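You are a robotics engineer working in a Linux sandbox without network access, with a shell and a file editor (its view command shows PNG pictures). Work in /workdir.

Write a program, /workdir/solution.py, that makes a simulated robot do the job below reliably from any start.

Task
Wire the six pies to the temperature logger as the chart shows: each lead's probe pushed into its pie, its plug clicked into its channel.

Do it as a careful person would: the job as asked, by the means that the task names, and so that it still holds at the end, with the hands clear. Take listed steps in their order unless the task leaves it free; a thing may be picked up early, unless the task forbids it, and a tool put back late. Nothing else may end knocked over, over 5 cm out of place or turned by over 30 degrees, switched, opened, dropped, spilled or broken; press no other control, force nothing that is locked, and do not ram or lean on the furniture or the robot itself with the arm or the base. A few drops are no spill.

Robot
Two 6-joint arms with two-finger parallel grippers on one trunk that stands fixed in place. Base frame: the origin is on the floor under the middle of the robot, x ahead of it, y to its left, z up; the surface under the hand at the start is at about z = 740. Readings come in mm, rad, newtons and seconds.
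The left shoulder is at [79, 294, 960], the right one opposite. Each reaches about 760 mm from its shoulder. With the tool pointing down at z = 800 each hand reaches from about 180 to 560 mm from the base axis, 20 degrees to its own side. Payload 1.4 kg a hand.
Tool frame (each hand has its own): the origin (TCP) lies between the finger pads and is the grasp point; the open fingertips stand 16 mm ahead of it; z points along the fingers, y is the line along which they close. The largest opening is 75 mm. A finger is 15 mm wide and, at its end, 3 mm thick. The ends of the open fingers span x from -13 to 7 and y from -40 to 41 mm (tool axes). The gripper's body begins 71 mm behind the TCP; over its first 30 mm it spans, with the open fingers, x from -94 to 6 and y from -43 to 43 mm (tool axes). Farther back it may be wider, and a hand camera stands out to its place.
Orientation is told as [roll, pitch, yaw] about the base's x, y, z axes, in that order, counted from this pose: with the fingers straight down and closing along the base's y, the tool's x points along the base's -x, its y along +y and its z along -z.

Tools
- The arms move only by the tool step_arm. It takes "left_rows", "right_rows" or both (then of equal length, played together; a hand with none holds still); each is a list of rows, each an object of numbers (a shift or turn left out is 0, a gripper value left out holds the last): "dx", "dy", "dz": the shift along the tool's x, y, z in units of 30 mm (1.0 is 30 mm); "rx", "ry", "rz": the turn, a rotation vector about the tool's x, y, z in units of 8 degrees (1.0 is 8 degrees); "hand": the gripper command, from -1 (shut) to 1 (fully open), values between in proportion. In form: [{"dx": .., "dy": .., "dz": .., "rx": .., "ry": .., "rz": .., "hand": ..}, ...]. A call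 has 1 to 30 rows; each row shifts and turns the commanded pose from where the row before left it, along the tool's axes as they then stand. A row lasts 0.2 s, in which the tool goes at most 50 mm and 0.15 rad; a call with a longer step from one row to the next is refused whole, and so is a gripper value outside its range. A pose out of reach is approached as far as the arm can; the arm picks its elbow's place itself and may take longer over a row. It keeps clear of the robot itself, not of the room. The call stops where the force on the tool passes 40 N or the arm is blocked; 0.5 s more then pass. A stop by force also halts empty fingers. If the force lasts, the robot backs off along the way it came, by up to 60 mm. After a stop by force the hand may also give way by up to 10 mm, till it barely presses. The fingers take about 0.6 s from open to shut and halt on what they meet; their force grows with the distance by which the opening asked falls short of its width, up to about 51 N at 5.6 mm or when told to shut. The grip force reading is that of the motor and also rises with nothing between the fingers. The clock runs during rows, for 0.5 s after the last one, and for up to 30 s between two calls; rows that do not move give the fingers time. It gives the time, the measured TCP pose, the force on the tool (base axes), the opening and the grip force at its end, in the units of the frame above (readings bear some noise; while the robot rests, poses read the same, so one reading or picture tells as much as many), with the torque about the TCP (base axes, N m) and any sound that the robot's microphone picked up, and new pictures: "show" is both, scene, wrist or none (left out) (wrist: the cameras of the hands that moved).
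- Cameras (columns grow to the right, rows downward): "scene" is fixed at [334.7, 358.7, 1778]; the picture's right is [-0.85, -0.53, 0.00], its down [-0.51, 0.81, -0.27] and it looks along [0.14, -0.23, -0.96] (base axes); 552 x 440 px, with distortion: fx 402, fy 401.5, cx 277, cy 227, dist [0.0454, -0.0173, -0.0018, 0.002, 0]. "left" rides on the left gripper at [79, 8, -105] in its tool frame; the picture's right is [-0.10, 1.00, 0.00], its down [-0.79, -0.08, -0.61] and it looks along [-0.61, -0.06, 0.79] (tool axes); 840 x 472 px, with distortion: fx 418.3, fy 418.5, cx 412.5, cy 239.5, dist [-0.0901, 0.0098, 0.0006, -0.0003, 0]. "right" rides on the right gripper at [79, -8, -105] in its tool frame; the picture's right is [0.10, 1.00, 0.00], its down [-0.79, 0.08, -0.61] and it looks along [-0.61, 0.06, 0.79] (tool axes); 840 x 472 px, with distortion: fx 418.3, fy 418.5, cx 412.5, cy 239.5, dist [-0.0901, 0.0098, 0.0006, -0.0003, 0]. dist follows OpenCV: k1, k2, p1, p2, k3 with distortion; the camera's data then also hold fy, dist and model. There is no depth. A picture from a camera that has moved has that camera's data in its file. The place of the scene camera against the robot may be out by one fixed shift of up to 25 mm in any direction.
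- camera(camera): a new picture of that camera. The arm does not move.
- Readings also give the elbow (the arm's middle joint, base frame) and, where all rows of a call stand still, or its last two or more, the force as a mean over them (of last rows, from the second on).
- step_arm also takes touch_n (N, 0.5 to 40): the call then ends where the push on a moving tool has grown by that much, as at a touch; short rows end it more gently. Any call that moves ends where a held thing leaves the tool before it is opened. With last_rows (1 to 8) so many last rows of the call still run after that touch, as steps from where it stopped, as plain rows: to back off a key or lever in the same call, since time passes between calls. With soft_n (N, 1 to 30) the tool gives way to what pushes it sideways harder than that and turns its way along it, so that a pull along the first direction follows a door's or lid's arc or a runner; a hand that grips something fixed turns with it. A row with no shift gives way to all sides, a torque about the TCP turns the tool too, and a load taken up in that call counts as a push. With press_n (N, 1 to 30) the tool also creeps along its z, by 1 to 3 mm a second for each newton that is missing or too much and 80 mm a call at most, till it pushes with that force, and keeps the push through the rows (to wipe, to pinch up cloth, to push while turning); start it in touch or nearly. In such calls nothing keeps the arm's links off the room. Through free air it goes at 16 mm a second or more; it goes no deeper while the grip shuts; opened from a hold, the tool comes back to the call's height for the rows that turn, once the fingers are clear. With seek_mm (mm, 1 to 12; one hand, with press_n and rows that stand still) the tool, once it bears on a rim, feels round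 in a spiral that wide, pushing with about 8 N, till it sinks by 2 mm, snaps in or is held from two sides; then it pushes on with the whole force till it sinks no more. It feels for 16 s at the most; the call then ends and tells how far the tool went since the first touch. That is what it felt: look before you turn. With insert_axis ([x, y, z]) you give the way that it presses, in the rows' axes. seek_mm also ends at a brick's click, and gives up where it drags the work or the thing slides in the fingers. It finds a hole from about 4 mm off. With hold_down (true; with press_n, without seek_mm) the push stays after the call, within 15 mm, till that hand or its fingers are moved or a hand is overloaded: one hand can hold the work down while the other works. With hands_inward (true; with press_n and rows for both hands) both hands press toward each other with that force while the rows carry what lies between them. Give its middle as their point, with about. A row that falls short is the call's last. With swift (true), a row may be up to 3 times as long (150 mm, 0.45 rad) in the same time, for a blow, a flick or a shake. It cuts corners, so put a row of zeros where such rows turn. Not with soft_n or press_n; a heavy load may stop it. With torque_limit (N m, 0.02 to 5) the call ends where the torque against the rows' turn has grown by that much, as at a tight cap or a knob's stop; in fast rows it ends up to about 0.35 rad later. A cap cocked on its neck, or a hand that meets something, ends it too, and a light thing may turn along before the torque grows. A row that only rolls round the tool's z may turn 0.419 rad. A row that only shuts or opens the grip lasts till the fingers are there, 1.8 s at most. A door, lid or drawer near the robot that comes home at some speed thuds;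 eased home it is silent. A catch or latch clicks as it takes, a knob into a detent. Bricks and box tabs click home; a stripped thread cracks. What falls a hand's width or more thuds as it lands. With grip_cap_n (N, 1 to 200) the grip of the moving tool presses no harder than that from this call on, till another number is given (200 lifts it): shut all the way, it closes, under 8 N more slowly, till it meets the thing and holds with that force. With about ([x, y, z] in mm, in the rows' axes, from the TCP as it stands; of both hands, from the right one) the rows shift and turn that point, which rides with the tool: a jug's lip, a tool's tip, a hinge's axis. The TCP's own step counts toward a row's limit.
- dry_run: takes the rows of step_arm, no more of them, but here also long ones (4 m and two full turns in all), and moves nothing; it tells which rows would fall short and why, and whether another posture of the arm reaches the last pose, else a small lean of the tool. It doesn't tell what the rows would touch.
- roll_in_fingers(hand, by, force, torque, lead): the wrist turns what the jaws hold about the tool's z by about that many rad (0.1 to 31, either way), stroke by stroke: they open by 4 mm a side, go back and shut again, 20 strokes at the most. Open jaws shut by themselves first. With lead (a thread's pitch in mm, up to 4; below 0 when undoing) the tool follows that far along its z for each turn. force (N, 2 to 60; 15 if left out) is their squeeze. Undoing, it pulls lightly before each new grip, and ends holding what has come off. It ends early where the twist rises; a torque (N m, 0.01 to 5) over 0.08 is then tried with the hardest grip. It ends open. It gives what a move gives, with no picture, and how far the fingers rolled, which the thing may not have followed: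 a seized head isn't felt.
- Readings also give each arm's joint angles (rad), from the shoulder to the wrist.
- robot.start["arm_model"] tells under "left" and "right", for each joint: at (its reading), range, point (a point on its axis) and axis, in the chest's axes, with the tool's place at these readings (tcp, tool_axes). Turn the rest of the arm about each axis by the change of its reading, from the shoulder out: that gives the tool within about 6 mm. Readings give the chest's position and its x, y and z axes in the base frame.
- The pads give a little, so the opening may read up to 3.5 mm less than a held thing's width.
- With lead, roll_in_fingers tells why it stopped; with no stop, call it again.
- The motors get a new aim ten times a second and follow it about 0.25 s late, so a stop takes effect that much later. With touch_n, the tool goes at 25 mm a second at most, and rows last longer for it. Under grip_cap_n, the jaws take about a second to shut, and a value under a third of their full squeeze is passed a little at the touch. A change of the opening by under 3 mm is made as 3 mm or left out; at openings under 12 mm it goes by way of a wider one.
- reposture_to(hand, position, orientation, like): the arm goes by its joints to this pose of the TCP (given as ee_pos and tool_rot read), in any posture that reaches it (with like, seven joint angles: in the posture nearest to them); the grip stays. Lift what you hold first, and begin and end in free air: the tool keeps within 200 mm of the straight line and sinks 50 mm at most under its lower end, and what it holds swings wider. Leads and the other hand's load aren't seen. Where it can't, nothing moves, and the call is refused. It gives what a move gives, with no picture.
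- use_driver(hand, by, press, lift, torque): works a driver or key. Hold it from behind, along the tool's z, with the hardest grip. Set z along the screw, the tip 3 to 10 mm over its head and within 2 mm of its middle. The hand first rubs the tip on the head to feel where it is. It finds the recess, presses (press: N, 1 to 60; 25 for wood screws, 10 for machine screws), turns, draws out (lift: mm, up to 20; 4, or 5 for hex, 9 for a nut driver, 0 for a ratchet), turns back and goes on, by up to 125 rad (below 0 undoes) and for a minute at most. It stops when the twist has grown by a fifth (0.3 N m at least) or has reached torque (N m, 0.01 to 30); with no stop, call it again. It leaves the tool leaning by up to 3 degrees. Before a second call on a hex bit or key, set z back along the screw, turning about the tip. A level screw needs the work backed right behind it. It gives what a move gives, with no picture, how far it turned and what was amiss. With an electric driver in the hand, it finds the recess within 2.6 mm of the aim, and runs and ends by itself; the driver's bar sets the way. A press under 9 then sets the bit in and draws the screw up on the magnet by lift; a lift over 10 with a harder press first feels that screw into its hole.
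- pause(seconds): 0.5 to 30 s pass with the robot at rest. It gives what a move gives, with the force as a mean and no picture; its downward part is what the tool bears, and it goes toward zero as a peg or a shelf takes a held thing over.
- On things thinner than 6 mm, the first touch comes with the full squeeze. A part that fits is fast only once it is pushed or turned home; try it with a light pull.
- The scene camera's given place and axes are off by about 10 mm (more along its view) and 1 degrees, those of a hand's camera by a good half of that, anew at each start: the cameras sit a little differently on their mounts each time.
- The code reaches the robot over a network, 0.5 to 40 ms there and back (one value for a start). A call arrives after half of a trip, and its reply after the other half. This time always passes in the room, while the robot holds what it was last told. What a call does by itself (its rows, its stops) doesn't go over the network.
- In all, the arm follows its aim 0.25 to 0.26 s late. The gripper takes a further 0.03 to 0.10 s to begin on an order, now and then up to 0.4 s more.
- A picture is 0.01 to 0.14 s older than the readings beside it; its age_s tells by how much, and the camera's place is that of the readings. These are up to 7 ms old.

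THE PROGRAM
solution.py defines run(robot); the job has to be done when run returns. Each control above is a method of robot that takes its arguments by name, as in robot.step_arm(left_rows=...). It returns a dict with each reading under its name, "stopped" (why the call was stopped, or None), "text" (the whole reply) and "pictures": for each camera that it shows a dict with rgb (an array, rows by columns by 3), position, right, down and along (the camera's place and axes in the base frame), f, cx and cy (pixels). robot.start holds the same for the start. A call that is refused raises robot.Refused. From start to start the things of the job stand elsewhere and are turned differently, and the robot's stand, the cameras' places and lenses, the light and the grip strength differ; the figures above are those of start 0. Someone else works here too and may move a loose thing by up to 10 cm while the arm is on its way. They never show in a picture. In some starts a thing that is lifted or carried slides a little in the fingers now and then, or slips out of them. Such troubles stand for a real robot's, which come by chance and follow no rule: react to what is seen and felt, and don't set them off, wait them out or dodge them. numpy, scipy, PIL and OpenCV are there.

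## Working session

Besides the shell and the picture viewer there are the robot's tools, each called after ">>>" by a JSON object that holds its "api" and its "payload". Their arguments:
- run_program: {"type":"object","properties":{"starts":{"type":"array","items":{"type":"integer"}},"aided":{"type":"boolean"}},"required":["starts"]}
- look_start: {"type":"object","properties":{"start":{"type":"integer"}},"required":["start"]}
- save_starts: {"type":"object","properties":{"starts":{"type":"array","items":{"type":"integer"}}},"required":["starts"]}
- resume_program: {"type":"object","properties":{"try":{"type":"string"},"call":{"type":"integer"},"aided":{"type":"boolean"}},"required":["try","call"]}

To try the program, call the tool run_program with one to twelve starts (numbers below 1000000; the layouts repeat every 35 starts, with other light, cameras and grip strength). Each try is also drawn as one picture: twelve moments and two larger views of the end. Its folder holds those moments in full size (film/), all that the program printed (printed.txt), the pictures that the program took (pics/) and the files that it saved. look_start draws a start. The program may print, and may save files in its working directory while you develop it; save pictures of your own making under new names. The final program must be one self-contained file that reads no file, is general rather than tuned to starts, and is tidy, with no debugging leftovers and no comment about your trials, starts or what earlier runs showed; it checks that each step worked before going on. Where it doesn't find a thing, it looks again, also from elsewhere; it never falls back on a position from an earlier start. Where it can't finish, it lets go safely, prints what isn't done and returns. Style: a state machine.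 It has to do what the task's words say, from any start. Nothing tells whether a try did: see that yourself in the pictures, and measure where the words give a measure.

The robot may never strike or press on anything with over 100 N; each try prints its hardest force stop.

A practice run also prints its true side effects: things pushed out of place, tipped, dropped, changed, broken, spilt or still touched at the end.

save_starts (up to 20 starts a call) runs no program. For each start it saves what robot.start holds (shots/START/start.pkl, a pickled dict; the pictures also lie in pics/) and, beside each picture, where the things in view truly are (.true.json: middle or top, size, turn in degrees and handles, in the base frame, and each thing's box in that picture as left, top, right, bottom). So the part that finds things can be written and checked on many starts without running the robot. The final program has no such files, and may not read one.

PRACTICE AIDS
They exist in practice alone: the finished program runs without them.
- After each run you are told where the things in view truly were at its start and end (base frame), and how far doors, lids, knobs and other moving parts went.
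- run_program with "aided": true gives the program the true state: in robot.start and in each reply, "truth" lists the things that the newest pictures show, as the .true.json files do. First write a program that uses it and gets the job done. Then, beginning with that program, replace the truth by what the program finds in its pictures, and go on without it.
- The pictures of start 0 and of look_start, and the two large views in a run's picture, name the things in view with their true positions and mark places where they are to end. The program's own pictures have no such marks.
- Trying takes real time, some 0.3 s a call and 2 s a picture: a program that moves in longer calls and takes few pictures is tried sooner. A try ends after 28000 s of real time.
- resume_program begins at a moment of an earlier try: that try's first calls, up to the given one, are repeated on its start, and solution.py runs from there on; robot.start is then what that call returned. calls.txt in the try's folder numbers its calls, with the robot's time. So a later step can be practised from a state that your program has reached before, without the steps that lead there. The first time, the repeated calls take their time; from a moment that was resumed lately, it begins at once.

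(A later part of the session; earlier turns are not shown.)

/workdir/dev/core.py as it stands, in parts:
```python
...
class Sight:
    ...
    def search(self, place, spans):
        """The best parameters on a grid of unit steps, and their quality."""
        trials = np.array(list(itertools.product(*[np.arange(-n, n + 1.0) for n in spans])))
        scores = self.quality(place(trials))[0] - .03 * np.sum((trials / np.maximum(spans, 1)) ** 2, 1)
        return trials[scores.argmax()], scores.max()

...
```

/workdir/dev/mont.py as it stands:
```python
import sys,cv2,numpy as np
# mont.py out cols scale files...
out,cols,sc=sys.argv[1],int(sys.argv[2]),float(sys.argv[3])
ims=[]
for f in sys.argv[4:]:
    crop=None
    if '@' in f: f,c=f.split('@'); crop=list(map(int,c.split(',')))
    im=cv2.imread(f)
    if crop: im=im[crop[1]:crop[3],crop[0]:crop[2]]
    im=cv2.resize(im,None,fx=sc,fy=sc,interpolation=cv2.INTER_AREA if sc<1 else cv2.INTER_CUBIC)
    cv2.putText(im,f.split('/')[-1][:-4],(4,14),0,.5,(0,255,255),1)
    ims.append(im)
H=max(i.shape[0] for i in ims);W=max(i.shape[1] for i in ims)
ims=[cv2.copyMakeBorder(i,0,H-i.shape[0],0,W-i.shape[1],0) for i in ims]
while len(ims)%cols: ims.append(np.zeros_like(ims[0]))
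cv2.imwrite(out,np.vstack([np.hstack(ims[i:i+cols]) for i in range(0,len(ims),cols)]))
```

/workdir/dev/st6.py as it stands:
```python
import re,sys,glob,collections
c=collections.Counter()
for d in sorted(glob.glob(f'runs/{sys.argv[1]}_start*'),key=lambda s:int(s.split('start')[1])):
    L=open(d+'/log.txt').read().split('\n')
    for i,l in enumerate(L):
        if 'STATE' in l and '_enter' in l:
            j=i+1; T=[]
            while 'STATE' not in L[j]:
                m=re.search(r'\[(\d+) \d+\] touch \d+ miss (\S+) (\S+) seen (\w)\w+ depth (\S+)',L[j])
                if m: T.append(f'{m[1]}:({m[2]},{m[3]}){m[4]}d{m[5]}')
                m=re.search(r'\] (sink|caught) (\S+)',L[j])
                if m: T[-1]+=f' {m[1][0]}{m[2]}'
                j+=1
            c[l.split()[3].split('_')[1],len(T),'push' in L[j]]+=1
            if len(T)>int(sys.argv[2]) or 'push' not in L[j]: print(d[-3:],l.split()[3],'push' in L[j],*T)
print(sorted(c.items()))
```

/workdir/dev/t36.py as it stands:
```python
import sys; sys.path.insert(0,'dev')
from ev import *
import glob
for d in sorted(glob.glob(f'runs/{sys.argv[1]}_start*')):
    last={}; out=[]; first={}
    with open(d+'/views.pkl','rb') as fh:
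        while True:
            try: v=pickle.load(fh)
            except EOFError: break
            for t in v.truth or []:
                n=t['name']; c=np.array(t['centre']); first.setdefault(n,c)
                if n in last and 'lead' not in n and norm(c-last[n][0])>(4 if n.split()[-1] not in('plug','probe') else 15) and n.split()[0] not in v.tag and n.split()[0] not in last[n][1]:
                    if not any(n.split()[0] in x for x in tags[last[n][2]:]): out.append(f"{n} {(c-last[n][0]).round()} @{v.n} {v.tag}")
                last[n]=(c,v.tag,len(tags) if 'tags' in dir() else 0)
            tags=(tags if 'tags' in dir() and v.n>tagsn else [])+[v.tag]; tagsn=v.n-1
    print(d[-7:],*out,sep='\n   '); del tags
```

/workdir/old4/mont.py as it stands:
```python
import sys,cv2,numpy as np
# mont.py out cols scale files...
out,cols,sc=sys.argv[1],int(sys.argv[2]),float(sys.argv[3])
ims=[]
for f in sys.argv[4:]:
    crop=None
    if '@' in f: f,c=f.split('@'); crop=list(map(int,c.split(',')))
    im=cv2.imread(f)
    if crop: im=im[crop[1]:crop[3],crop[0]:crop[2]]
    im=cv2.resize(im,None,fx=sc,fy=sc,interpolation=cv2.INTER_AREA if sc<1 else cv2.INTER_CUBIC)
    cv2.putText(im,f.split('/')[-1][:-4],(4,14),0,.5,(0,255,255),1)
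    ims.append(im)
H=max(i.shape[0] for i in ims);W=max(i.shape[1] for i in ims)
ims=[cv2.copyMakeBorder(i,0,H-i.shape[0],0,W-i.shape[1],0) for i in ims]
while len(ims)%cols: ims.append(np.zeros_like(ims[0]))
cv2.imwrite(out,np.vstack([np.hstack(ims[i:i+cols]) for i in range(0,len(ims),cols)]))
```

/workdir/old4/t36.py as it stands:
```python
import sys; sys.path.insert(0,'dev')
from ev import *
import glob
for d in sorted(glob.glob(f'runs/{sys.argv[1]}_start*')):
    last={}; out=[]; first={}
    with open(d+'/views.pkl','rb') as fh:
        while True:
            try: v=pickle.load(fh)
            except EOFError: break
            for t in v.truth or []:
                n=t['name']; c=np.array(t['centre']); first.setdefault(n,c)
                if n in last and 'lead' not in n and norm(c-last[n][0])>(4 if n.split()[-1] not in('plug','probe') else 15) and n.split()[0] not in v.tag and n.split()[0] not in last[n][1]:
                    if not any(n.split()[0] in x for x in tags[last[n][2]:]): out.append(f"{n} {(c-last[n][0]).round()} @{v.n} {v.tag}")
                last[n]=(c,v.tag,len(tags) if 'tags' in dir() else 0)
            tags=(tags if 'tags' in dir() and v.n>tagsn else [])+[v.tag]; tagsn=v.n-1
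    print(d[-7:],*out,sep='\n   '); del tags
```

```bash
cd /workdir; mkdir -p old6; cp dev/p*.py old6/; for s in 124 136 137 133 119 127 111; do echo == $s; grep -B1 -h "TROUBLE" runs/032_start$s/log.txt | cut -c1-170 | grep -v '^--'; done; python3 dev/t36.py 032 2>&1 | tail -20
```

```text
== 124
[511 469] RESYNC left stopped in row 2 (left hand): the force on the tool passed its limit at 40 N (the readings are from after the stop); the commanded pose is now the m
[511 469] TROUBLE stopped in row 2 (left hand): the force on the tool passed its limit at 40 N (the readings are from after the stop); the commanded pose is now the measu
[548 512] RESYNC left stopped in row 1 (left hand): the held thing left the tool; the commanded pose is now the measured one [-9.1 -3.8 -1.8] ['t: 512.4', 'heard: thud', 
[553 517] TROUBLE the grip does not loosen
[590 556] watch [ 4.5  0.3 10.7] swing 96.8 q0.29 seen1.00 w0.0 line 0.62
[590 556] TROUBLE the held green probe is not seen from the side
[625 595] RESYNC right stopped in row 8 (left hand): the held thing left the tool; the commanded pose is now the measured one [  24.5 -289.3  -21.1] ['t: 595.4', 'heard: 
[625 595] TROUBLE stopped in row 8 (left hand): the held thing left the tool; the commanded pose is now the measured one
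== 136
[553 511] watch [-2.   0.  18.9] swing 50.6 q0.13 seen1.00 w0.0 line 0.08
[553 511] TROUBLE the held green plug is not seen from the side
[601 562] watch [-4.9  0.1 20.5] swing 93.8 q0.22 seen1.00 w0.0 line 0.07
[601 562] TROUBLE the held green plug is not seen from the side
[653 619] watch [-5.8 -0.8 15.6] swing 85.7 q0.27 seen1.00 w0.0 line 0.12
[653 619] TROUBLE the held green probe is not seen from the side
[885 834] match logger [-106.    81.6   -3. ] 0.27 here 0.07
[885 834] TROUBLE the logger is not where it was
== 137
[324 311] touch 7 miss -3.3 1.0 seen True depth -0.9 by reading [ 0.7  3.4 -0.5] [-2.2  0.   3.3]
[325 312] TROUBLE the black plug does not find its hole
[1221 1111] in step left [0.8 1.6 3.7]
[1227 1116] TROUBLE the grip does not loosen
== 133
[946 856] ends blue
[946 856] TROUBLE the blue plug is not found
[975 884] ends blue
[975 884] TROUBLE the blue plug is not found
[1004 911] ends blue
[1004 911] TROUBLE the blue plug is not found
[1033 939] ends blue
[1033 939] TROUBLE the blue plug is not found
== 119
[268 242] touch 7 miss -0.2 3.9 seen True depth -0.0 by reading [-7.1  2.   6.2] [-0.5  0.   0.8]
[269 243] TROUBLE the black probe does not find its hole
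[717 653] touch 7 miss -4.3 3.7 seen True depth 4.0 by reading [-28.1   3.7  18.3] [ 1.  -0.5  0.8]
[718 654] TROUBLE the white probe does not find its hole
[964 868] touch 7 miss -4.4 2.5 seen True depth 5.0 by reading [-11.8   4.4  11.2] [ 0.4  0.1 -0.6]
[965 869] TROUBLE the white probe does not find its hole
[1189 1059] press 4 depth 29.2 [-3.1  0.2 -5. ] [-1.3  0.   4.6] None False
[1192 1062] TROUBLE the white plug does not snap in
== 127
[1059 936] press 4 depth 16.9 [-0.4  0.1 -1.1] [-0.5  0.2  8.7] None False
[1062 940] TROUBLE the blue plug does not snap in
== 111
[1014 894] gripped 0.0
[1014 894] TROUBLE the fingers did not close on the blue plug alone
[1049 926] gripped 0.0
[1049 926] TROUBLE the fingers did not close on the blue plug alone
[1117 992] stance [-33.4   4.5] merit -2.00
[1117 992] TROUBLE the hand has no room over the hole
tart133
   blue probe [-19. -31.   1.] @725 red_probe_hover
   blue plug [-36. -13.   0.] @725 red_probe_hover
   blue plug [ 0.  0. 66.] @790 red_plug_pick
   blue plug [ -19. -138.  -57.] @793 red_plug_swing
tart134
   blue probe [ -4. -27.   0.] @727 red_probe_hover
tart136
   black plug [-21.  -1.  -1.] @540 green_plug_pick
   black plug [-30.  63.  49.] @649 green_probe_swing
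   white plug [15. 90. 28.] @649 green_probe_swing
   black plug [ 11.  54. -28.] @653 green_probe_swing
   white plug [18. 58. -7.] @653 green_probe_swing
   blue probe [  2. -28.   0.] @787 red_probe_hover
tart137
   blue plug [-10. -29.   4.] @1059 red_plug_pick
   blue plug [ -3. -92.   0.] @1062 red_plug_swing
   blue probe [ 17. -12.   0.] @1082 red_plug_hover
   blue plug [31. -1.  3.] @1082 red_plug_hover
tart138
```

```bash
cd /workdir; grep -v "in hand\|refit\|watch\|aim \|grasp plan\|landing" runs/032_start119/log.txt | awk -F'[][ ]' '$2>60 && $2<330' | cut -c1-150 | head -120
```

```text
[66 60] STATE choose cpu4
[66 60] STATE black_probe_seek cpu4
[68 61] underneath -110 0.99383914
[68 61] underneath -72 1.0
[68 61] underneath -110 0.99383914
[68 61] underneath -72 1.0
[68 61] ends black | plug [ 368.3 -286.3  745.9] -9 q0.83 s1.17 l0.45 f1.00 True | probe [ 376.9 -249.2  745.9] -9 q0.78 s1.09 l0.16 f1.00 True
[70 63] underneath -109 0.95764023
[70 63] underneath -70 1.0
[70 63] underneath -109 0.95764023
[70 63] underneath -70 1.0
[70 63] ends black | plug [ 369.9 -285.2  745.9] -9 q0.83 s1.30 l0.74 f1.00 True | probe [ 379.2 -248.4  745.9] -9 q0.86 s1.29 l0.41 f1.00 True
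[70 63] STATE black_probe_approach cpu5 [379.0, -244.0, 746.0] 90
[73 65] STATE black_probe_pick cpu5
[76 67] nudge right asked 5.1 left [-1.4 -0.1 -1.1] F [-0.9 -0.4  0.4]
[77 68] nudge right asked 7.2 left [-0.8 -0.1 -1.1] F [ 0.7 -0.5  0.3]
[78 69] nudge right asked 7.1 left [ 0.8  0.3 -2.7] F [ 0.  -0.5  6.8]
[79 69] at table [-1.7  0.7  0. ] table 739.6 lifted 0.0
[80 70] nudge right asked 2.6 left [ 1.   0.6 -0.8] F [-2.1 -0.3 -0.3]
[81 71] nudge right asked 5.9 left [-0.2 -0.5 -3.3] F [ 0.5 -0.3  2.9]
[82 71] at table [ 1.2 -0.1  0. ] table 739.9 lifted 0.0
[83 72] gripped 10.5
[85 74] STATE black_probe_swing cpu6
[85 74] swings [1.0, 1.0, 1.0, 1.0, 1.0, 1.0, 1.0, 1.0, 1.0, 1.0, 1.0, 0.8, 0.8] 21 31 59
[85 74] meeting [-10. 190.  35.  20.] room 0.49
[89 81] nudge left asked 38.9 left [-0.4 -0.1 -2.2] F [-0.8 -0.1  0.8]
[91 84] nudge left asked 31.6 left [ 9.6  9.1 -9.7] F [ 0.1 -2.8 -0.7]
[93 86] nudge left asked 22.6 left [ 9.4  7.  -1. ] F [-3.1  2.6  2.4]
[95 87] nudge left asked 17.4 left [10.9  8.4 -0.3] F [-0.8 -1.7 -0.7]
[97 88] nudge left asked 17.1 left [12.6  9.5  0. ] F [-1.  -1.3 -0.4]
[99 89] nudge left asked 17.5 left [13.3  9.8  0.7] F [-3.6  2.7  0.7]
[102 92] nudge left asked 23.8 left [-0.2 -0.2  8.6] F [ 0.5  0.5 -0.1]
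[105 97] STATE black_probe_hover cpu6
[105 97] stance [32.  0.] merit 1.00
[108 99] holes 1 {0: [1.3, -0.8], 1: [1.3, -1.0], 3: [1.0, -1.0]}
[108 99] STATE black_probe_enter cpu7
[109 100] nudge right asked 13.4 left [ 0.3 -0.3 -1.1] F [ 0.  -0.8 -0.8]
[110 100] as before [ 0.5 -0.3 -0.5]
[110 100] holes 1 {0: [2.3, -0.7], 1: [2.3, -1.1], 3: [1.6, -1.0]}
[114 104] as before [ 0.8  0.1 -0.8]
[114 104] holes 1 {0: [1.3, -0.4], 3: [0.8, -0.7]}
[114 104] touch 0 miss 0.3 0.2 seen True depth 2.8 by reading [-2.  -0.7  2.8] [2.5 1.6 3.7]
[116 106] stir 3.1 [-0.3 -0.9 -0.3] [1.  0.1 3.9]
[118 108] sink 3.9 [0.7 0.2 5.7]
[122 111] as before [ 1.2 -0.  -1.2]
[122 111] holes 1 {0: [0.1, -0.0], 3: [-0.3, -0.3]}
[122 111] touch 1 miss -2.5 -0.4 seen True depth 2.6 by reading [-4.2 -2.2  2.6] [2.3 1.1 3.4]
[124 114] stir 3.9 [ 0.3 -4.7 -0.7] [ 0.1 -1.2  4.1]
[126 115] sink 4.1 [1.4 0.9 7.3]
[130 118] as before [ 0.5  0.2 -0.3]
[130 118] holes 1 {0: [-0.1, -2.0], 3: [0.1, -2.1]}
[130 118] touch 2 miss 0.3 0.0 seen True depth 3.6 by reading [-1.4 -1.   3.6] [-0.9 -0.5  1.9]
[132 121] stir 3.5 [-0.4  0.3  0. ] [1.9 1.5 6.7]
[134 122] sink 4.5 [0.3 0.6 7.4]
[136 123] caught 15.0 [-6.7 13.5  0.9] [0.4 0.2 3. ]
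[140 126] as before [0.8 0.3 1.1]
[140 126] holes 1 {0: [-0.0, -2.1], 3: [0.2, -2.0]}
[140 126] touch 3 miss 5.3 -0.2 seen True depth 4.0 by reading [ 3.  -1.2  4. ] [0.4 0.3 4.5]
[142 129] stir 4.6 [ 1.3 -1.2 -0.4] [ 0.2 -1.5  4.2]
[144 130] sink 4.9 [0.5 0.6 7.1]
[146 131] caught 14.2 [-6.2 12.8  0.8] [ 0.1 -1.1  1.6]
[150 134] as before [-0.8  0.3  0.9]
[150 134] touch 4 miss -4.1 3.0 seen True depth 3.8 by reading [-6.3 -1.1  3.8] [-0.6 -0.1  2.2]
[154 138] as before [1.9 0.4 0.4]
[154 138] touch 5 miss 5.0 -4.5 seen True depth 0.7 by reading [ 2.2 -6.9  4.5] [2.4 1.2 6.6]
[158 142] as before [0.7 0.4 1.2]
[158 142] holes 1 {0: [-1.5, -1.1], 3: [-1.1, -1.2]}
[158 142] touch 6 miss 5.2 -0.3 seen True depth 0.1 by reading [ 2.7 -2.8  4.6] [0.7 0.9 5.1]
[160 144] stir -0.1 [ 0.8 -0.8 -0.2] [ 0.1 -2.5  6.6]
[164 148] as before [0.  0.6 0.1]
[164 148] holes 1 {0: [-0.4, -0.7], 3: [-0.3, -0.8]}
[164 148] touch 7 miss -4.4 0.9 seen True depth -0.4 by reading [-7.  -1.2  4.1] [0.2 0.3 3.7]
[165 149] STATE black_probe_hover cpu8
[165 149] stance [12.  0.] merit 0.90
[168 151] holes 1 {0: [-0.0, -2.0], 1: [0.3, -1.6]}
[168 151] STATE black_probe_enter cpu8
[169 152] nudge right asked 9.9 left [0.1 0.4 0.3] F [ 0.4 -1.1  0.4]
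[170 152] as before [0.5 0.4 0. ]
[170 152] holes 1 {0: [1.8, -1.9], 1: [1.9, -2.5]}
[174 155] as before [-0.1  0.5  0.4]
[174 155] touch 0 miss -1.3 -2.6 seen True depth 3.5 by reading [-4.2 -3.   3.5] [1.8 1.3 4.3]
[178 159] as before [0.2 0.5 0.2]
[178 159] holes 1 {0: [-0.8, -2.1], 2: [0.1, -1.4]}
[178 159] touch 1 miss -0.4 2.2 seen True depth 0.6 by reading [-3.1  0.5  4.1] [0.7 1.4 3.8]
[180 161] stir 0.3 [-0.2  0.   0.4] [3.6 1.4 2.7]
[184 165] as before [2.3 0.4 0.7]
[184 165] holes 1 {0: [0.2, -2.1], 2: [0.7, -1.6]}
[184 165] touch 2 miss 3.2 0.1 seen True depth 0.9 by reading [-0.5 -1.2  4.4] [-2.  -0.3  2.7]
[186 167] stir 0.9 [ 2.3 -1.4 -0.4] [1.  0.  3.7]
[190 171] as before [ 1.  -0.1 -0.6]
[190 171] holes 1 {0: [0.5, -2.7], 2: [1.0, -2.4]}
[190 171] touch 3 miss 3.3 -0.4 seen True depth 1.3 by reading [-1.  -1.   4.8] [0.6 0.8 5.3]
[192 173] stir 1.6 [ 1.6 -1.7 -0.6] [-3.5 -2.9  3.1]
[194 174] sink 1.8 [0.4 0.  6.3]
[198 178] as before [ 1.8 -0.  -0.9]
[198 178] holes 1 {0: [-0.2, -0.3], 2: [0.8, -0.8]}
[198 178] touch 4 miss -1.8 -0.0 seen True depth 1.1 by reading [-5.9 -2.7  4.6] [1.3 0.7 3.4]
[200 181] stir 1.8 [-0.2 -1.4 -0.2] [-2.2 -0.9  4.6]
[202 182] sink 2.5 [1.7 0.5 6.8]
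[206 185] as before [ 1.3  0.1 -0.2]
[206 185] holes 1 {0: [1.1, -2.2], 2: [1.5, -2.3]}
[206 185] touch 5 miss 6.5 -0.6 seen True depth 1.4 by reading [ 1.4 -1.3  4.9] [1.5 0.4 3.1]
[208 188] stir 1.9 [ 1.7 -3.1 -0.4] [-1.4 -1.7  2.2]
[210 189] sink 2.7 [-1.3 -0.1  5.7]
[214 193] as before [ 1.9  0.  -0.7]
[214 193] holes 1 {0: [0.1, -2.1], 2: [0.8, -1.9]}
[214 193] touch 6 miss 6.7 1.3 seen True depth 1.8 by reading [2.  0.1 5.3] [-0.6 -0.7  1.9]
[216 195] stir 2.1 [ 1.  -1.2 -0.6] [-0.1 -1.2  3.7]
[218 196] sink 2.4 [ 0.9 -0.2  5.5]
[222 200] as before [ 1.2  0.1 -0.5]
[222 200] holes 1 {0: [-0.2, -0.8]}
[222 200] touch 7 miss -4.0 1.0 seen False depth 1.7 by reading [-10.1  -1.5   5.2] [2.1 1.1 5.7]
[224 202] stir 2.3 [-0.8 -2.  -0.1] [-0.2 -2.5  3.4]
[226 203] sink 3.1 [1.5 0.  6.6]
[227 204] STATE black_probe_hover cpu9
[227 204] stance [52.  0.] merit 0.90
[230 207] holes 1 {0: [0.2, 0.8], 1: [0.1, 0.6], 3: [0.0, 0.5]}
[230 207] STATE black_probe_enter cpu9
[231 208] nudge right asked 9.8 left [-0.3  0.5 -1.2] F [0.9 1.2 1.5]
[232 208] as before [ 1.2  0.2 -0.6]
```

```bash
cd /workdir; ls runs/032_start119/dbg/*touch.png | wc -l; python3 dev/mont.py tmp/m.png 4 .62 $(ls runs/032_start119/dbg/*touch.png | head -8); python3 dev/st6.py 032 4 | tail -40; grep "in hand" runs/032_start119/log.txt | head -12 | cut -c1-140
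```

```text
90
111 black_plug_enter True 181:(-5.0,-0.0)Fd0.2 s4.6 c24.4 192:(0.0,0.0)Fd0.1 198:(0.0,0.0)Fd1.0 204:(5.4,-2.8)Td1.7 208:(14.1,0.3)Td2.7 s10.1 c3.6 c7.6
111 red_plug_enter False 806:(-5.0,-0.0)Fd5.0 s6.0 c17.3 814:(0.0,0.0)Fd5.2 s6.2 c16.4 822:(0.0,0.0)Fd5.6 s6.9 c17.2 830:(2.0,-0.0)Fd6.2 s6.7 c15.2 838:(-2.0,0.0)Fd5.1 s6.4 c16.2 846:(4.0,-1.0)Fd5.7 s6.7 c13.5 854:(6.0,-0.0)Fd5.5 s7.0 c15.4 862:(-4.0,1.0)Fd5.5 s6.9 c16.5
119 black_probe_enter False 114:(0.3,0.2)Td2.8 s3.9 122:(-2.5,-0.4)Td2.6 s4.1 130:(0.3,0.0)Td3.6 s4.5 c15.0 140:(5.3,-0.2)Td4.0 s4.9 c14.2 150:(-4.1,3.0)Td3.8 154:(5.0,-4.5)Td0.7 158:(5.2,-0.3)Td0.1 164:(-4.4,0.9)Td-0.4
119 black_probe_enter False 174:(-1.3,-2.6)Td3.5 178:(-0.4,2.2)Td0.6 184:(3.2,0.1)Td0.9 190:(3.3,-0.4)Td1.3 s1.8 198:(-1.8,-0.0)Td1.1 s2.5 206:(6.5,-0.6)Td1.4 s2.7 214:(6.7,1.3)Td1.8 s2.4 222:(-4.0,1.0)Fd1.7 s3.1
119 black_probe_enter False 236:(7.1,-3.2)Td5.1 240:(-0.7,4.0)Td0.1 244:(-0.0,-3.3)Td1.2 248:(2.6,0.7)Td-0.2 254:(-4.1,0.3)Td-1.0 258:(9.6,-2.9)Td0.8 262:(2.1,1.2)Td-0.3 268:(-0.2,3.9)Td-0.0
119 black_probe_enter True 344:(-5.4,-1.5)Td0.4 348:(-0.1,-0.7)Td0.9 354:(-0.9,-0.0)Td0.2 360:(1.7,0.8)Td1.0 366:(-1.3,-0.4)Td0.8 s10.3 c1.3 c5.6
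119 white_probe_enter False 530:(-10.8,-0.2)Td-2.5 535:(3.9,-5.2)Td2.3 539:(2.2,0.6)Td0.3 545:(3.1,-2.3)Td0.9 s1.7 553:(-0.5,0.8)Td2.0 s2.5 561:(7.0,0.7)Td3.0 s4.0 569:(6.0,-0.3)Td4.2 s5.8 c13.6 579:(2.3,1.6)Td6.6 s7.2 c14.6
119 white_probe_enter False 593:(8.1,-7.9)Td7.1 598:(2.5,0.1)Td0.9 s3.9 606:(8.5,-6.2)Td3.6 610:(-0.2,-0.3)Td-2.1 s2.6 618:(-0.4,-1.0)Td-1.1 s18.3 c20.9 628:(4.1,-0.1)Td-1.8 s19.9 c19.1 638:(8.8,0.7)Td0.5 s21.2 c21.5 648:(-9.2,0.5)Td-1.7
119 white_probe_enter False 658:(13.8,3.2)Td14.0 663:(11.7,-0.1)Td1.8 s28.9 c14.5 673:(2.6,-4.8)Td0.4 677:(-0.4,0.6)Td-2.4 s23.1 c13.1 687:(-0.1,0.3)Td-0.4 s30.3 c11.2 697:(10.0,-1.7)Td2.3 s31.6 c10.3 707:(5.3,-0.6)Td2.7 s33.5 c15.3 717:(-4.3,3.7)Td4.0
119 white_probe_enter False 785:(12.0,0.4)Td8.2 s19.0 c14.2 793:(1.4,-2.4)Td6.0 s17.6 c15.2 801:(-3.5,0.5)Td7.5 805:(3.0,-1.0)Td-0.8 s15.0 c15.2 815:(1.7,2.9)Td2.6 819:(0.4,-3.1)Td-1.9 823:(8.4,-0.1)Td-0.8 s12.9 c16.6 833:(-2.5,-0.3)Td0.2 s17.0 c15.4
119 white_probe_enter False 849:(7.7,1.6)Td6.3 s17.6 c14.9 857:(-0.0,0.7)Td8.7 s19.6 c16.0 865:(-1.2,1.4)Td7.1 s17.6 c15.3 873:(-0.1,-1.6)Td7.5 s19.5 c15.4 881:(0.5,-0.5)Td8.5 s18.8 c14.6 889:(8.2,-1.1)Td9.4 s19.1 c17.2 897:(2.9,2.5)Td7.4 901:(-6.3,-2.0)Td0.5
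119 white_probe_enter False 911:(6.7,-5.9)Td7.9 916:(-4.7,2.4)Td0.7 920:(0.3,-0.8)Td-1.4 s17.0 c16.6 930:(7.4,0.4)Td0.8 s17.8 c16.6 940:(-4.5,0.5)Td-2.4 944:(3.2,-1.8)Td1.0 s21.3 c15.6 954:(7.0,0.8)Td2.5 s21.7 c16.7 964:(-4.4,2.5)Td5.0
119 white_plug_enter False 1034:(0.3,-1.2)Td4.8 s11.7 c17.9 1044:(13.5,4.2)Td18.9 1048:(10.3,-2.0)Td-0.7 1054:(11.6,0.6)Td-1.0 s5.5 c15.8 1064:(2.0,-3.6)Td1.8 1068:(8.0,-1.4)Td0.9 s7.7 c15.5 1078:(1.2,1.8)Td-2.0 s7.3 c14.3 1088:(-0.1,-0.5)Td0.9 s10.7 c14.8
128 blue_plug_enter False 968:(-5.0,-0.0)Fd0.7 s3.3 976:(0.0,0.0)Fd1.8 s2.8 984:(0.0,0.0)Fd1.5 s2.9 992:(2.0,0.0)Fd1.4 s2.7 1000:(-2.0,-0.0)Fd1.1 s2.5 1008:(4.0,-1.0)Fd1.7 s2.8 1016:(6.0,-0.0)Fd1.4 1022:(-4.0,1.0)Fd1.0 s2.7
133 black_probe_enter True 105:(-7.7,-3.5)Td0.2 109:(1.9,2.4)Td1.2 115:(0.4,-2.2)Td0.7 121:(0.7,-1.1)Td0.1 127:(5.8,1.2)Td6.5 s12.1 c3.0 c5.1
137 black_plug_enter False 181:(-10.5,-2.0)Td-0.1 186:(0.2,0.2)Td-0.5 192:(1.1,0.6)Td0.2 198:(1.6,0.7)Td-0.2 204:(-1.9,-0.9)Td-0.1 210:(4.0,-0.3)Td-0.3 216:(7.2,-0.2)Td0.3 222:(-4.5,0.4)Td0.1
137 black_plug_enter False 232:(-6.6,-4.8)Td-1.2 237:(-2.1,0.6)Td0.5 243:(0.6,0.2)Td0.2 249:(1.8,0.1)Td-0.1 255:(-1.7,-0.2)Td-0.0 261:(4.3,-1.8)Td-0.3 267:(5.2,0.7)Td0.5 273:(-3.1,1.8)Td0.1
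137 black_plug_enter False 283:(-8.4,0.8)Td0.4 288:(-0.7,-0.3)Td-0.8 294:(-0.7,0.2)Td-0.6 300:(2.8,-0.3)Td-0.4 306:(-1.7,-0.3)Td-1.0 312:(3.0,-0.8)Td-0.6 318:(4.9,-0.3)Td-0.5 324:(-3.3,1.0)Td-0.9
137 black_plug_enter False 393:(-10.0,-3.4)Td-3.5 398:(0.0,0.0)Fd1.2 404:(0.0,0.0)Fd0.9 410:(2.0,-0.0)Fd0.7 416:(-7.8,-3.4)Td0.4 420:(4.5,0.4)Td0.9 426:(5.1,0.0)Td0.9 432:(-4.0,1.0)Fd0.3
[(('plug', 1, True), 2), (('plug', 2, True), 50), (('plug', 3, True), 5), (('plug', 4, True), 2), (('plug', 5, True), 1), (('plug', 8, False), 7), (('probe', 2, True), 49), (('probe', 3, True), 12), (('probe', 5, True), 2), (('probe', 8, False), 9)]
[85 74] in hand [-1.2  0.2 10.1] swing 90.3 skew -0.4 farther 2.1 q0.87 gain0.22 seen0.74 w10.5 needle 1.00
[105 97] in hand [ 3.1 -0.2  7.3] swing 31.4 skew 1.5 farther -3.5 q0.72 gain0.36 seen0.70 w10.5 needle 1.00
[110 100] in hand [ 2.9 -0.1  7.2] swing 32.2 skew 1.2 farther -1.1 q0.75 gain-0.01 seen0.71 w10.5 needle 1.00
[114 104] in hand [ 2.8 -0.1  7.2] swing 32.6 skew 1.5 farther -0.8 q0.66 gain-0.01 seen0.70 w10.5 needle 1.00
[122 111] in hand [ 2.6 -0.2  7.1] swing 33.3 skew 1.5 farther -0.6 q0.68 gain-0.02 seen0.70 w10.5 needle 1.00
[130 118] in hand [ 3.1 -0.1  7.3] swing 32.0 skew 1.6 farther -1.4 q0.63 gain-0.03 seen0.70 w10.5 needle 1.00
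[140 126] in hand [ 4.9 -0.2  7.8] swing 30.4 skew 1.7 farther 1.8 q0.62 gain-0.06 seen0.74 w10.2 needle 1.00
[150 134] in hand [ 3.6 -0.2  7.4] swing 30.0 skew 1.8 farther -1.0 q0.69 gain-0.00 seen0.69 w10.2 needle 1.00
[154 138] in hand [ 4.8 -0.3  7.8] swing 31.6 skew 1.9 farther 4.1 q0.70 gain0.02 seen0.74 w10.2 needle 1.00
[158 142] in hand [ 5.  -0.1  7.8] swing 30.2 skew 1.8 farther 1.5 q0.65 gain-0.03 seen0.74 w10.2 needle 1.00
[164 148] in hand [ 3.3 -0.2  7.3] swing 31.3 skew 2.0 farther -0.5 q0.71 gain0.02 seen0.69 w10.2 needle 1.00
[170 152] in hand [ 3.5 -0.2  7.4] swing 31.6 skew 1.9 farther -1.9 q0.61 gain-0.03 seen0.69 w10.2 needle 1.00
```

View /workdir/tmp/m.png

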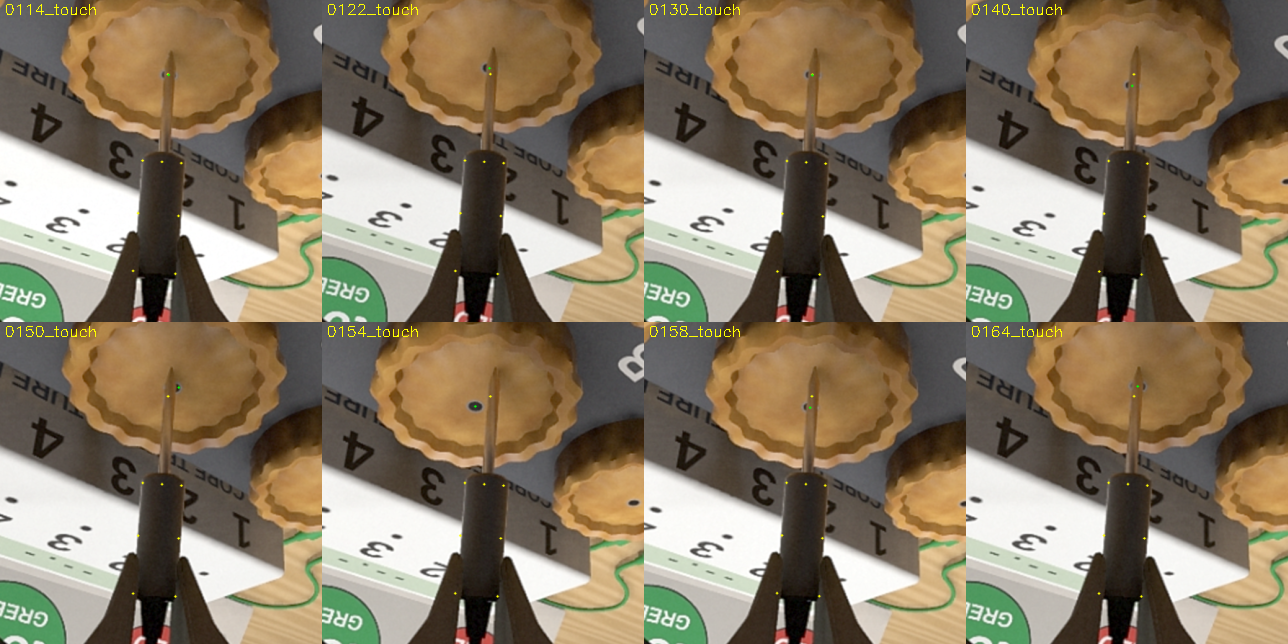

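```bash
cd /workdir; grep "watch\|aim \|swing cpu\|hover cpu" runs/032_start119/log.txt | cut -c1-130 | head -60; head -40 runs/032_start119/log.txt | cut -c1-200 | grep -i "fit\|calib\|resid\|bundle"; python3 dev/mont.py tmp/m.png 7 1 $(ls runs/032_start119/dbg/*watch.png | head -14)
```

```text
[85 74] STATE black_probe_swing cpu6
[88 80] watch [ 2.  -0.3 10.1] swing 62.7 q0.51 seen1.00 w10.5 line 1.04
[92 84] watch [ 3.  -0.3 12.2] swing 60.4 q0.46 seen1.00 w11.2 line 0.90
[92 84] aim 36 lead 8.0 lever 4.0 slid [ 1.1 -0.   2.1] [ 0.1 -2.8 -0.7] 3.9
[94 86] watch [ 3.1 -0.6 12.9] swing 44.4 q0.32 seen1.00 w11.2 line 1.09
[94 86] aim 35 lead 14.0 lever 10.6 slid [ 1.2 -0.2  2.8] [-3.1  2.6  2.4] 5.0
[96 87] watch [ 6.3 -0.7 16.8] swing 41.6 q0.38 seen1.00 w11.2 line 1.10
[96 87] aim 31 lead 17.1 lever 5.7 slid [ 4.3 -0.4  6.7] [-0.8 -1.7 -0.7] 4.7
[98 88] watch [ 8.6 -0.5 13.9] swing 36.4 q0.37 seen1.00 w11.2 line 1.04
[98 88] aim 31 lead 20.4 lever 7.5 slid [ 6.6 -0.2  3.8] [-1.  -1.3 -0.4] 4.4
[100 89] watch [10.  -0.6 14.2] swing 32.9 q0.32 seen1.00 w11.2 line 1.22
[100 89] aim 31 lead 22.2 lever 7.8 slid [ 8.  -0.3  4.1] [-3.6  2.7  0.7] 4.3
[103 92] watch [13.2 -0.1 14.2] swing 29.7 q0.31 seen1.00 w10.5 line 1.42
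[105 97] STATE black_probe_hover cpu6
[165 149] STATE black_probe_hover cpu8
[227 204] STATE black_probe_hover cpu9
[309 284] STATE black_probe_swing cpu13
[312 290] watch [ 2.9  0.3 10.9] swing 64.2 q0.60 seen1.00 w10.5 line 0.69
[316 294] watch [1.7 0.2 5.2] swing 65.7 q0.47 seen1.00 w11.2 line 0.50
[316 294] aim 36 lead 8.0 lever 3.2 slid [-1.2 -0.  -5.7] [ 0.  -2.4  0.6] 5.2
[318 296] watch [-0.9 -0.1  4.9] swing 48.2 q0.34 seen1.00 w11.2 line 0.45
[318 296] aim 37 lead 14.0 lever 14.3 slid [-3.8 -0.3 -6. ] [-1.6  0.   1.4] 5.2
[320 297] watch [-2.7  0.2  4.6] swing 51.7 q0.44 seen1.00 w11.2 line 0.71
[320 297] aim 31 lead 17.7 lever 16.3 slid [-5.7 -0.1 -6.4] [-0.2 -1.2  0. ] 5.1
[322 298] watch [-4.2  0.1  5.8] swing 49.2 q0.44 seen1.00 w11.2 line 0.71
[322 298] aim 32 lead 23.7 lever 18.3 slid [-7.1 -0.1 -5.1] [-1.3 -1.9  0.1] 4.7
[324 300] watch [-3.3  0.1  5.1] swing 45.7 q0.47 seen1.00 w11.2 line 0.70
[324 300] aim 31 lead 26.0 lever 18.8 slid [-6.3 -0.1 -5.8] [-2.7 -2.5  0.3] 4.6
[326 301] watch [-3.6  0.2  4.4] swing 45.2 q0.48 seen1.00 w11.2 line 0.71
[326 301] aim 31 lead 26.0 lever 19.4 slid [-6.5 -0.1 -6.5] [-1.7 -2.6 -0.8] 4.9
[328 302] watch [-2.5  0.2  3.5] swing 43.5 q0.47 seen1.00 w11.2 line 0.75
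[328 302] aim 31 lead 26.0 lever 20.1 slid [-5.4 -0.1 -7.4] [-0.7 -2.6  0. ] 5.5
[330 304] watch [-3.1  0.4  3.6] swing 43.4 q0.50 seen1.00 w11.2 line 0.71
[330 304] aim 31 lead 26.0 lever 20.5 slid [-6.1  0.1 -7.3] [-1.4 -1.9 -0.9] 4.7
[333 306] watch [-4.7 -0.4  9.3] swing 42.7 q0.32 seen1.00 w10.5 line 0.33
[335 311] STATE black_probe_hover cpu14
[412 375] STATE black_plug_swing cpu16
[415 381] watch [-4.8  0.7 23.1] swing 90.1 q0.48 seen1.00 w10.5 line 0.11
[419 385] watch [-0.6  0.7 16.7] swing 68.5 q0.55 seen1.00 w11.2 line 0.61
[419 385] aim 55 lead 8.0 lever 3.7 slid [ 4.2  0.  -6.4] [-1.1 -1.1 -0.1] 6.1
[421 387] watch [ 1.4  0.4 17.6] swing 65.6 q0.43 seen1.00 w11.2 line 0.31
[421 387] aim 38 lead 11.4 lever 3.6 slid [ 6.2 -0.3 -5.4] [-1.  -2.8  1.2] 4.3
[423 388] watch [ 0.9  0.5 19.9] swing 56.8 q0.51 seen1.00 w11.2 line 0.19
[423 388] aim 37 lead 17.4 lever 4.1 slid [ 5.8 -0.2 -3.2] [-1.2 -1.6  2. ] 5.0
[425 390] watch [ 0.9  0.3 15. ] swing 61.0 q0.56 seen1.00 w11.5 line 0.27
[425 390] aim 34 lead 22.6 lever 4.1 slid [ 5.7 -0.4 -8.1] [-0.7 -4.5  0.3] 4.5
[427 391] watch [ 4.   0.6 17.8] swing 52.7 q0.46 seen1.00 w11.5 line 0.14
[427 391] aim 35 lead 26.0 lever 4.6 slid [ 8.8 -0.1 -5.3] [-2.5 -1.5  1.3] 4.4
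[429 393] watch [ 0.2  0.4 15.9] swing 59.7 q0.41 seen1.00 w11.5 line 0.26
[429 393] aim 32 lead 26.0 lever 4.1 slid [ 5.  -0.3 -7.2] [-1.3 -4.  -0.5] 4.9
[431 394] watch [ 0.1  0.3 18.3] swing 25.0 q0.44 seen1.00 w11.5 line 0.04
[431 394] aim 35 lead 26.0 lever 2.0 slid [ 4.9 -0.4 -4.7] [-1.7 -1.8  0.9] 4.0
[434 397] watch [-3.5  0.6 24.5] swing 39.5 q0.47 seen1.00 w10.5 line 0.18
[436 401] STATE black_plug_hover cpu17
[495 451] STATE white_probe_swing cpu20
[498 457] watch [-1.4  0.6 16.1] swing 69.8 q0.33 seen1.00 w10.5 line 0.49
[502 461] watch [-2.7  0.3 12.6] swing 50.0 q0.30 seen1.00 w11.2 line 0.12
[502 461] aim 38 lead 8.0 lever 16.2 slid [-1.3 -0.2 -3.5] [-1.2 -0.4  0. ] 4.0
[504 462] watch [-7.  -0.2 13.5] swing 52.9 q0.36 seen1.00 w11.2 line 0.50
[504 462] aim 31 lead 11.8 lever 18.9 slid [-5.6 -0.8 -2.6] [-2.2 -1.1 -0.5] 3.5
[73 65] refit [ 0.  -0.8  0. ] -8.7 q0.88 seen1.00
[75 66] refit [-0.3 -0.3  0. ] -8.7 q0.83 seen1.00
[79 69] refit [ 0.9  0.1 -0.4] -8.6 q0.76 seen1.00
[82 71] refit [-1.   0.6  0.3] -8.7 q0.81 seen1.00
```

View /workdir/tmp/m.png

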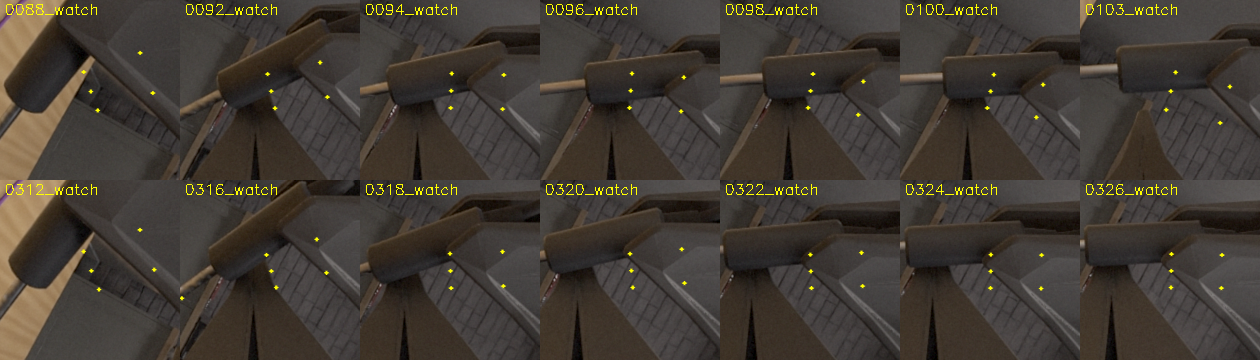

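```bash
cd /workdir; awk -F'[][ ]' '$2<=66' runs/032_start119/log.txt | cut -c1-170 | grep -v "^\S* \S* holes" | tail -42; cat dev/p4_survey.py | sed -n 130,260p
```

```text
[0 0] STATE survey cpu0
[66 60] STATE choose cpu4
[66 60] STATE black_probe_seek cpu4

class Top:
    """The top of the tin or of the logger, with the look by which it is found again if it is moved."""

    STEP = 1.5
    # The kind of hole, the index of the first, their pattern, the height and the outline.
    SHAPES = {"tin": ("pie", 0, PIE_GRID, PIE_Z, (-96, 81, -128, 128)),
              "logger": ("socket", 6, SOCKET_ROW, SOCKET_Z, (-34, 62, -127, 127))}

    def __init__(self, rig, name, views):
        self.rig, self.name = rig, name
        self.kind, self.first, self.pattern, self.z, self.outline = self.SHAPES[name]
        detail, weight = np.moveaxis([self.patch(view, self.detail(view), self.pose, 0) for view in views], 1, 0)
        self.look = np.float32(detail.sum(0) / (weight.sum(0) + .5))

    @property
    def pose(self):
        return getattr(self.rig, self.name)

    def detail(self, view):
        """The picture's brightness or, for the tin, warmth; and where the hand leaves it in view."""
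        red, green, blue = cv2.split(np.log(view.rgb + np.float32(15)))
        return np.dstack([green if self.name == "logger" else red - blue, 1 - silhouette(view, own_hand(view))])

    def patch(self, view, detail, pose, margin):
        """The contrasts on the top as it would be at a pose, and their weights."""
        x0, x1, y0, y1 = self.outline + margin * np.array([-1, 1, -1, 1])
        values, seen = view.sample(placed(plane_grid(x0, x1, y0, y1, 0, self.STEP), pose, self.z), detail)
        level, weight = values[..., 0], values[..., 1] * seen
        blur = lambda sigma: cv2.GaussianBlur(level * weight, (0, 0), sigma) / (cv2.GaussianBlur(weight, (0, 0), sigma) + 1e-3)
        return np.tanh(3 * (blur(1) - blur(7 if self.name == "logger" else 22))) * weight, weight

    def match(self, view, reach=114):
        """The pose at which the view shows the top best, and by how much that beats its present pose."""
        detail, turns, scores = self.detail(view), np.arange(-24, 25, 3), []
        overlap = lambda a, b: cv2.matchTemplate(a, b, cv2.TM_CCORR)
        for degrees in turns:
            new, weight = self.patch(view, detail, self.pose + [0, 0, degrees], reach)
            energy = overlap(new ** 2, np.ones_like(self.look)) * (overlap(weight, self.look ** 2) + .3 * np.sum(self.look ** 2))
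            scores.append(overlap(new, self.look) / np.sqrt(np.maximum(energy, 1)))
        scores, middle = np.array(scores), int(reach / self.STEP)
        k, i, j = np.unravel_index(scores.argmax(), scores.shape)
        pose = self.pose + [0, 0, turns[k]]
        pose[:2] = placed(np.array([i - middle, j - middle, 0]) * self.STEP, pose, 0)[:2]
        here = scores[len(turns) // 2, middle - 1:middle + 2, middle - 1:middle + 2].max()
        H.log("match", self.name, pose - self.pose, f"{scores.max():.2f} here {here:.2f}")  # dev
        return pose, scores.max(), scores.max() - here

    def holes_seen(self, view, pose, taken=False, within=10.5):
        """{index in the pattern: place} of the free holes, or the taken ones, that show near their places at a pose."""
        pixels = find_holes(view, self.kind, pose, (100, 130))
        if not len(pixels):
            return {}
        sought = [k for k in range(6) if (self.first + k in self.rig.standing) == taken]
        offsets = view.on_plane(pixels, self.z) - placed(self.pattern, pose, self.z)[sought, None]
        nearest = {k: row[norm(row).argmin()] for k, row in zip(sought, offsets) if norm(row).min() < within}
        return {k: placed(self.pattern[k], pose, self.z) + offset for k, offset in nearest.items()}

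    def hole_near(self, view, index, place):
        """Where, level with a place at which it is expected, a view shows a hole or its neighbours put it; else None."""
        pixels = find_holes(view, self.kind, place, (25, 25))
        gaps = norm(np.cross(view.rays(pixels), place - view.pos)) if len(pixels) else np.array([np.inf])
        if gaps.min() < 5.5:
            return view.on_plane(pixels[gaps.argmin()], place[2])
        seen = self.sight(view, index)
        return None if seen is None else view.on_plane(view.project(seen), place[2])

    def fitted(self, pose, seen):
        """The pose, corrected by holes that were seen."""
        indices, places = list(seen), np.reshape(list(seen.values()), (-1, 3))
        misfit = lambda x: np.r_[(placed(self.pattern[indices], pose + x, self.z) - places).ravel() / .5, x / [6, 6, 1.5]]
        return pose + least_squares(misfit, np.zeros(3), loss="soft_l1").x

    def track(self, view):
        """Take note if the view shows that the top has been moved; whether it shows the top at all."""
        pose, seen = self.pose, self.holes_seen(view, self.pose)
        if len(seen) < (2 if self.name == "logger" else 4):
            found, score, gain = self.match(view)
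            if score > .42 and gain > .22:
                pose, seen = found, self.holes_seen(view, found)
            elif not seen and score - gain < .3:
                return False
        pose = self.fitted(pose, seen)
        if norm(placed(self.pattern, pose, 0) - placed(self.pattern, self.pose, 0)).max() > 8:
            H.log("MOVED", self.name, pose - self.pose, list(seen))  # dev
            setattr(self.rig, self.name, pose)
        return True

    def sight(self, view, index):
        """Where a hole is by this view's reckoning, even if only its neighbours show; None if they do not."""
        seen, k = self.holes_seen(view, self.pose), index - self.first
        holes = placed(self.pattern, self.pose, self.z)
        H.log("holes", index, {self.first + j: (place - holes[j])[:2].round(1).tolist() for j, place in seen.items()})  # dev
        while k in seen or len(seen) > 1:
            fitted, points, pixels = copy.copy(view), holes[list(seen)], view.project(list(seen.values()))
            if self.rig.fit_view(fitted, points, pixels, (2.5, .7)) < 1.5:
                return view.pos + view.R @ ((holes[k] - fitted.pos) @ fitted.R)
            del seen[max(seen, key=lambda j: norm(seen[j] - holes[j]))]
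        return None


def look_over(rig):
    """Look at tin and logger from above, to find them again if they have been moved; the taken holes that are empty."""
    arm, empty = rig.left if rig.tin[1] > 0 else rig.right, set()
    for top in rig.tops:
        arm.move(viewpoint(arm, np.r_[top.pose[:2], top.z], 320, -10 * arm.side, 0, ahead=8), opening=0)
        view = arm.look()
        top.track(view)
        empty |= {top.first + k for k in top.holes_seen(view, top.pose, taken=True, within=4)}
        H.draw(view, [], "over", sc=1)  # dev
    go_home(rig, arm)
    H.log("empty", empty)  # dev
    return empty


def survey(rig):
    """Find tin and logger, and calibrate both arms on them."""
    for arm in rig.arms:
        arm.sightings = []
    go_home(rig)
    measure_hands(rig)
    first = find_tin(rig)
    find_logger(rig, first)
    for arm in (first, rig.other(first)):
        calibrate_arm(rig, arm)
        go_home(rig, arm)
    if not rig.row_is_known():
        raise Trouble("the sockets are never seen all together")
    views = rig.left.sightings + rig.right.sightings
    rig.tops = Top(rig, "tin", views), Top(rig, "logger", views)
    for arm in rig.arms: arm.sightings = []  # dev
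```

```bash
cd /workdir; cat > dev/t50.py <<'E'
import sys,re,glob,numpy as np
np.set_printoptions(precision=0,suppress=True,linewidth=200)
vec=lambda s:np.array(re.search(r'\[([^\]]*)\]',s).group(1).split(),float)
for run in sys.argv[1:]:
  for d in sorted(glob.glob(f'runs/{run}_start*')):
    o={'L':[],'R':[]}; first=False; qs={'L':[],'R':[]}
    for l in open(d+'/log.txt'):
        l=l.split('] ',1)[-1]
        if l.startswith('in hand'): g=vec(l)
        if l.startswith('STATE') and '_swing' in l: first=True; a='L' if l.split()[1].split('_')[0] in('green','red','blue') else 'R'
        if l.startswith('watch'):
            q=float(re.search(r' q(\S+)',l).group(1)); qs[a].append(q)
            if first: first=False; o[a].append('%d,%d'%tuple((vec(l)-g)[[0,2]].round())+('?' if q<.6 else ''))
    print(d[5:],*[f"{a}: {' '.join(o[a])} q{np.min(qs[a]):.2f}/{np.median(qs[a]):.2f} |" for a in 'RL' if o[a]])
E
python3 dev/t50.py 031 032
```

```text
031_start100 R: 0,-3 2,-5 3,-4 3,-3 0,-2 4,-1 q0.51/0.78 | L: -1,-3 1,1 -1,-3 -1,-4 0,-3 0,-6 q0.71/0.90 |
031_start84 R: 0,-2 2,-8 q0.62/0.80 | L: 0,-3 3,-8 q0.73/0.94 |
031_start87 R: 0,0 0,-7 1,0 1,-4 -1,0 -1,0 q0.59/0.78 | L: -1,0 -1,0 3,0 -1,0 -1,0 -1,0 q0.67/0.84 |
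031_start88 R: -1,-1 1,-6 3,-1 3,0 -1,1 -1,-1 q0.64/0.76 | L: -2,0 -1,1 -2,0 -2,-1 -1,1 0,-3 q0.68/0.87 |
031_start89 R: 0,0 1,-4 4,0 2,-2 0,0 0,0 q0.61/0.75 | L: -1,0 -2,0 -2,-3 q0.10/0.92 |
031_start90 R: 2,-4 4,-9 5,-4 3,-9 0,-2 1,-2 q0.61/0.76 | L: -3,0 -2,0 -2,0 -3,0 -3,0 -3,-2 q0.64/0.87 |
031_start92 R: 1,-4? -1,4? 7,-2 4,-2 0,-2 3,-1 0,-1 q0.41/0.83 | L: 2,-1 1,-1 0,0 3,-1 2,0 0,-1 q0.69/0.84 |
031_start93 R: 1,-2 4,-9 -1,-1 3,-6 -1,-1 0,-2 q0.64/0.78 | L: -1,2 0,2 0,2 -1,2 0,2 -1,2 q0.68/0.88 |
031_start94 R: -3,-3 -2,-9 -1,-2 -1,-2 -4,-2 -5,-2 q0.64/0.76 | L: -1,1 -1,0 0,0 -2,-3 -1,1 0,-3 q0.73/0.84 |
031_start95 R: 6,-2 9,-6? 3,-1? 8,-6 6,-1 5,-1 q0.42/0.78 | L: 0,0 0,0 1,-1 1,0 0,0 0,-2 q0.65/0.86 |
031_start98 R: 1,0 2,-8 3,0 3,0 0,0 0,0 q0.68/0.74 | L: 2,-4 2,-3 2,-4 2,-3 1,-3 3,-10 q0.70/0.86 |
031_start99 R: 3,-1 2,0 4,1 7,-2 4,-1 6,-2 5,-4 q0.58/0.76 | L: 3,-3 2,-1 5,-1 5,-2 2,-1 2,-1 q0.67/0.86 |
032_start111 R: 0,-2 2,-9 1,-1 4,-2 0,-2 1,-2 q0.61/0.75 | L: 4,-3 2,-3 2,-2 3,-2 3,-3 7,-12 2,-6 q0.71/0.85 |
032_start119 R: 3,0? 4,1 -4,12? 0,6? 6,-2? 4,6? q0.29/0.38 |
032_start124 R: -1,3? 3,-4? 7,-2 6,-7 3,-2 4,-2 q0.51/0.75 | L: 0,0 2,0 q0.29/0.91 |
032_start125 R: 3,-2 5,-9 6,-2 6,-8 2,-2 3,-2 q0.63/0.76 | L: -3,-1 -2,0 -3,-1 -2,-4 -2,-1 -2,-2 q0.67/0.87 |
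032_start127 R: 4,2 7,-7 5,3 7,0 4,-2 3,2 q0.60/0.81 | L: 0,-2 0,-5 0,-2 1,-4 0,-1 3,-8 q0.69/0.88 |
032_start128 R: 3,-2 2,-2 4,-2 3,-9 0,-1 4,0 q0.60/0.76 | L: 0,0 0,1 0,0 1,0 1,0 2,-6 q0.68/0.87 |
032_start130 R: 4,2? 4,-1 6,-3 5,-7 2,-1 2,-2 q0.55/0.79 | L: 1,-2 2,-2 2,-3 2,-3 2,-2 4,-8 q0.68/0.84 |
032_start133 R: -2,-3? -4,2? -1,-3 0,-5 -3,-4 -2,-4 q0.45/0.77 | L: -3,-1 -2,-1 -3,-1 -3,0 -2,-1 q0.69/0.89 |
032_start134 R: -3,-2 -1,-8 -1,1 0,-6 -4,-1 0,-1 q0.62/0.79 | L: -1,-1 -2,-2 -2,-1 -2,-1 -2,-1 -1,-1 q0.67/0.86 |
032_start136 R: 5,-4 2,-3 8,-4 7,-8 2,-3 4,-5 q0.68/0.76 | L: 0,0 2,-4 -2,0 2,-2 0,-2 1,-6 q0.13/0.88 |
032_start137 R: 0,-1? -8,9? -9,7? 3,0 2,0 2,0 -1,0 q0.38/0.71 | L: 1,-2 4,-1 1,-1 1,-2 4,-1 q0.71/0.89 |
032_start138 R: 1,-3 0,-8 2,-2 2,-3 0,-1 -1,-2 q0.62/0.76 | L: 1,1 0,1 0,1 -3,4 1,1 0,0 q0.68/0.86 |
```

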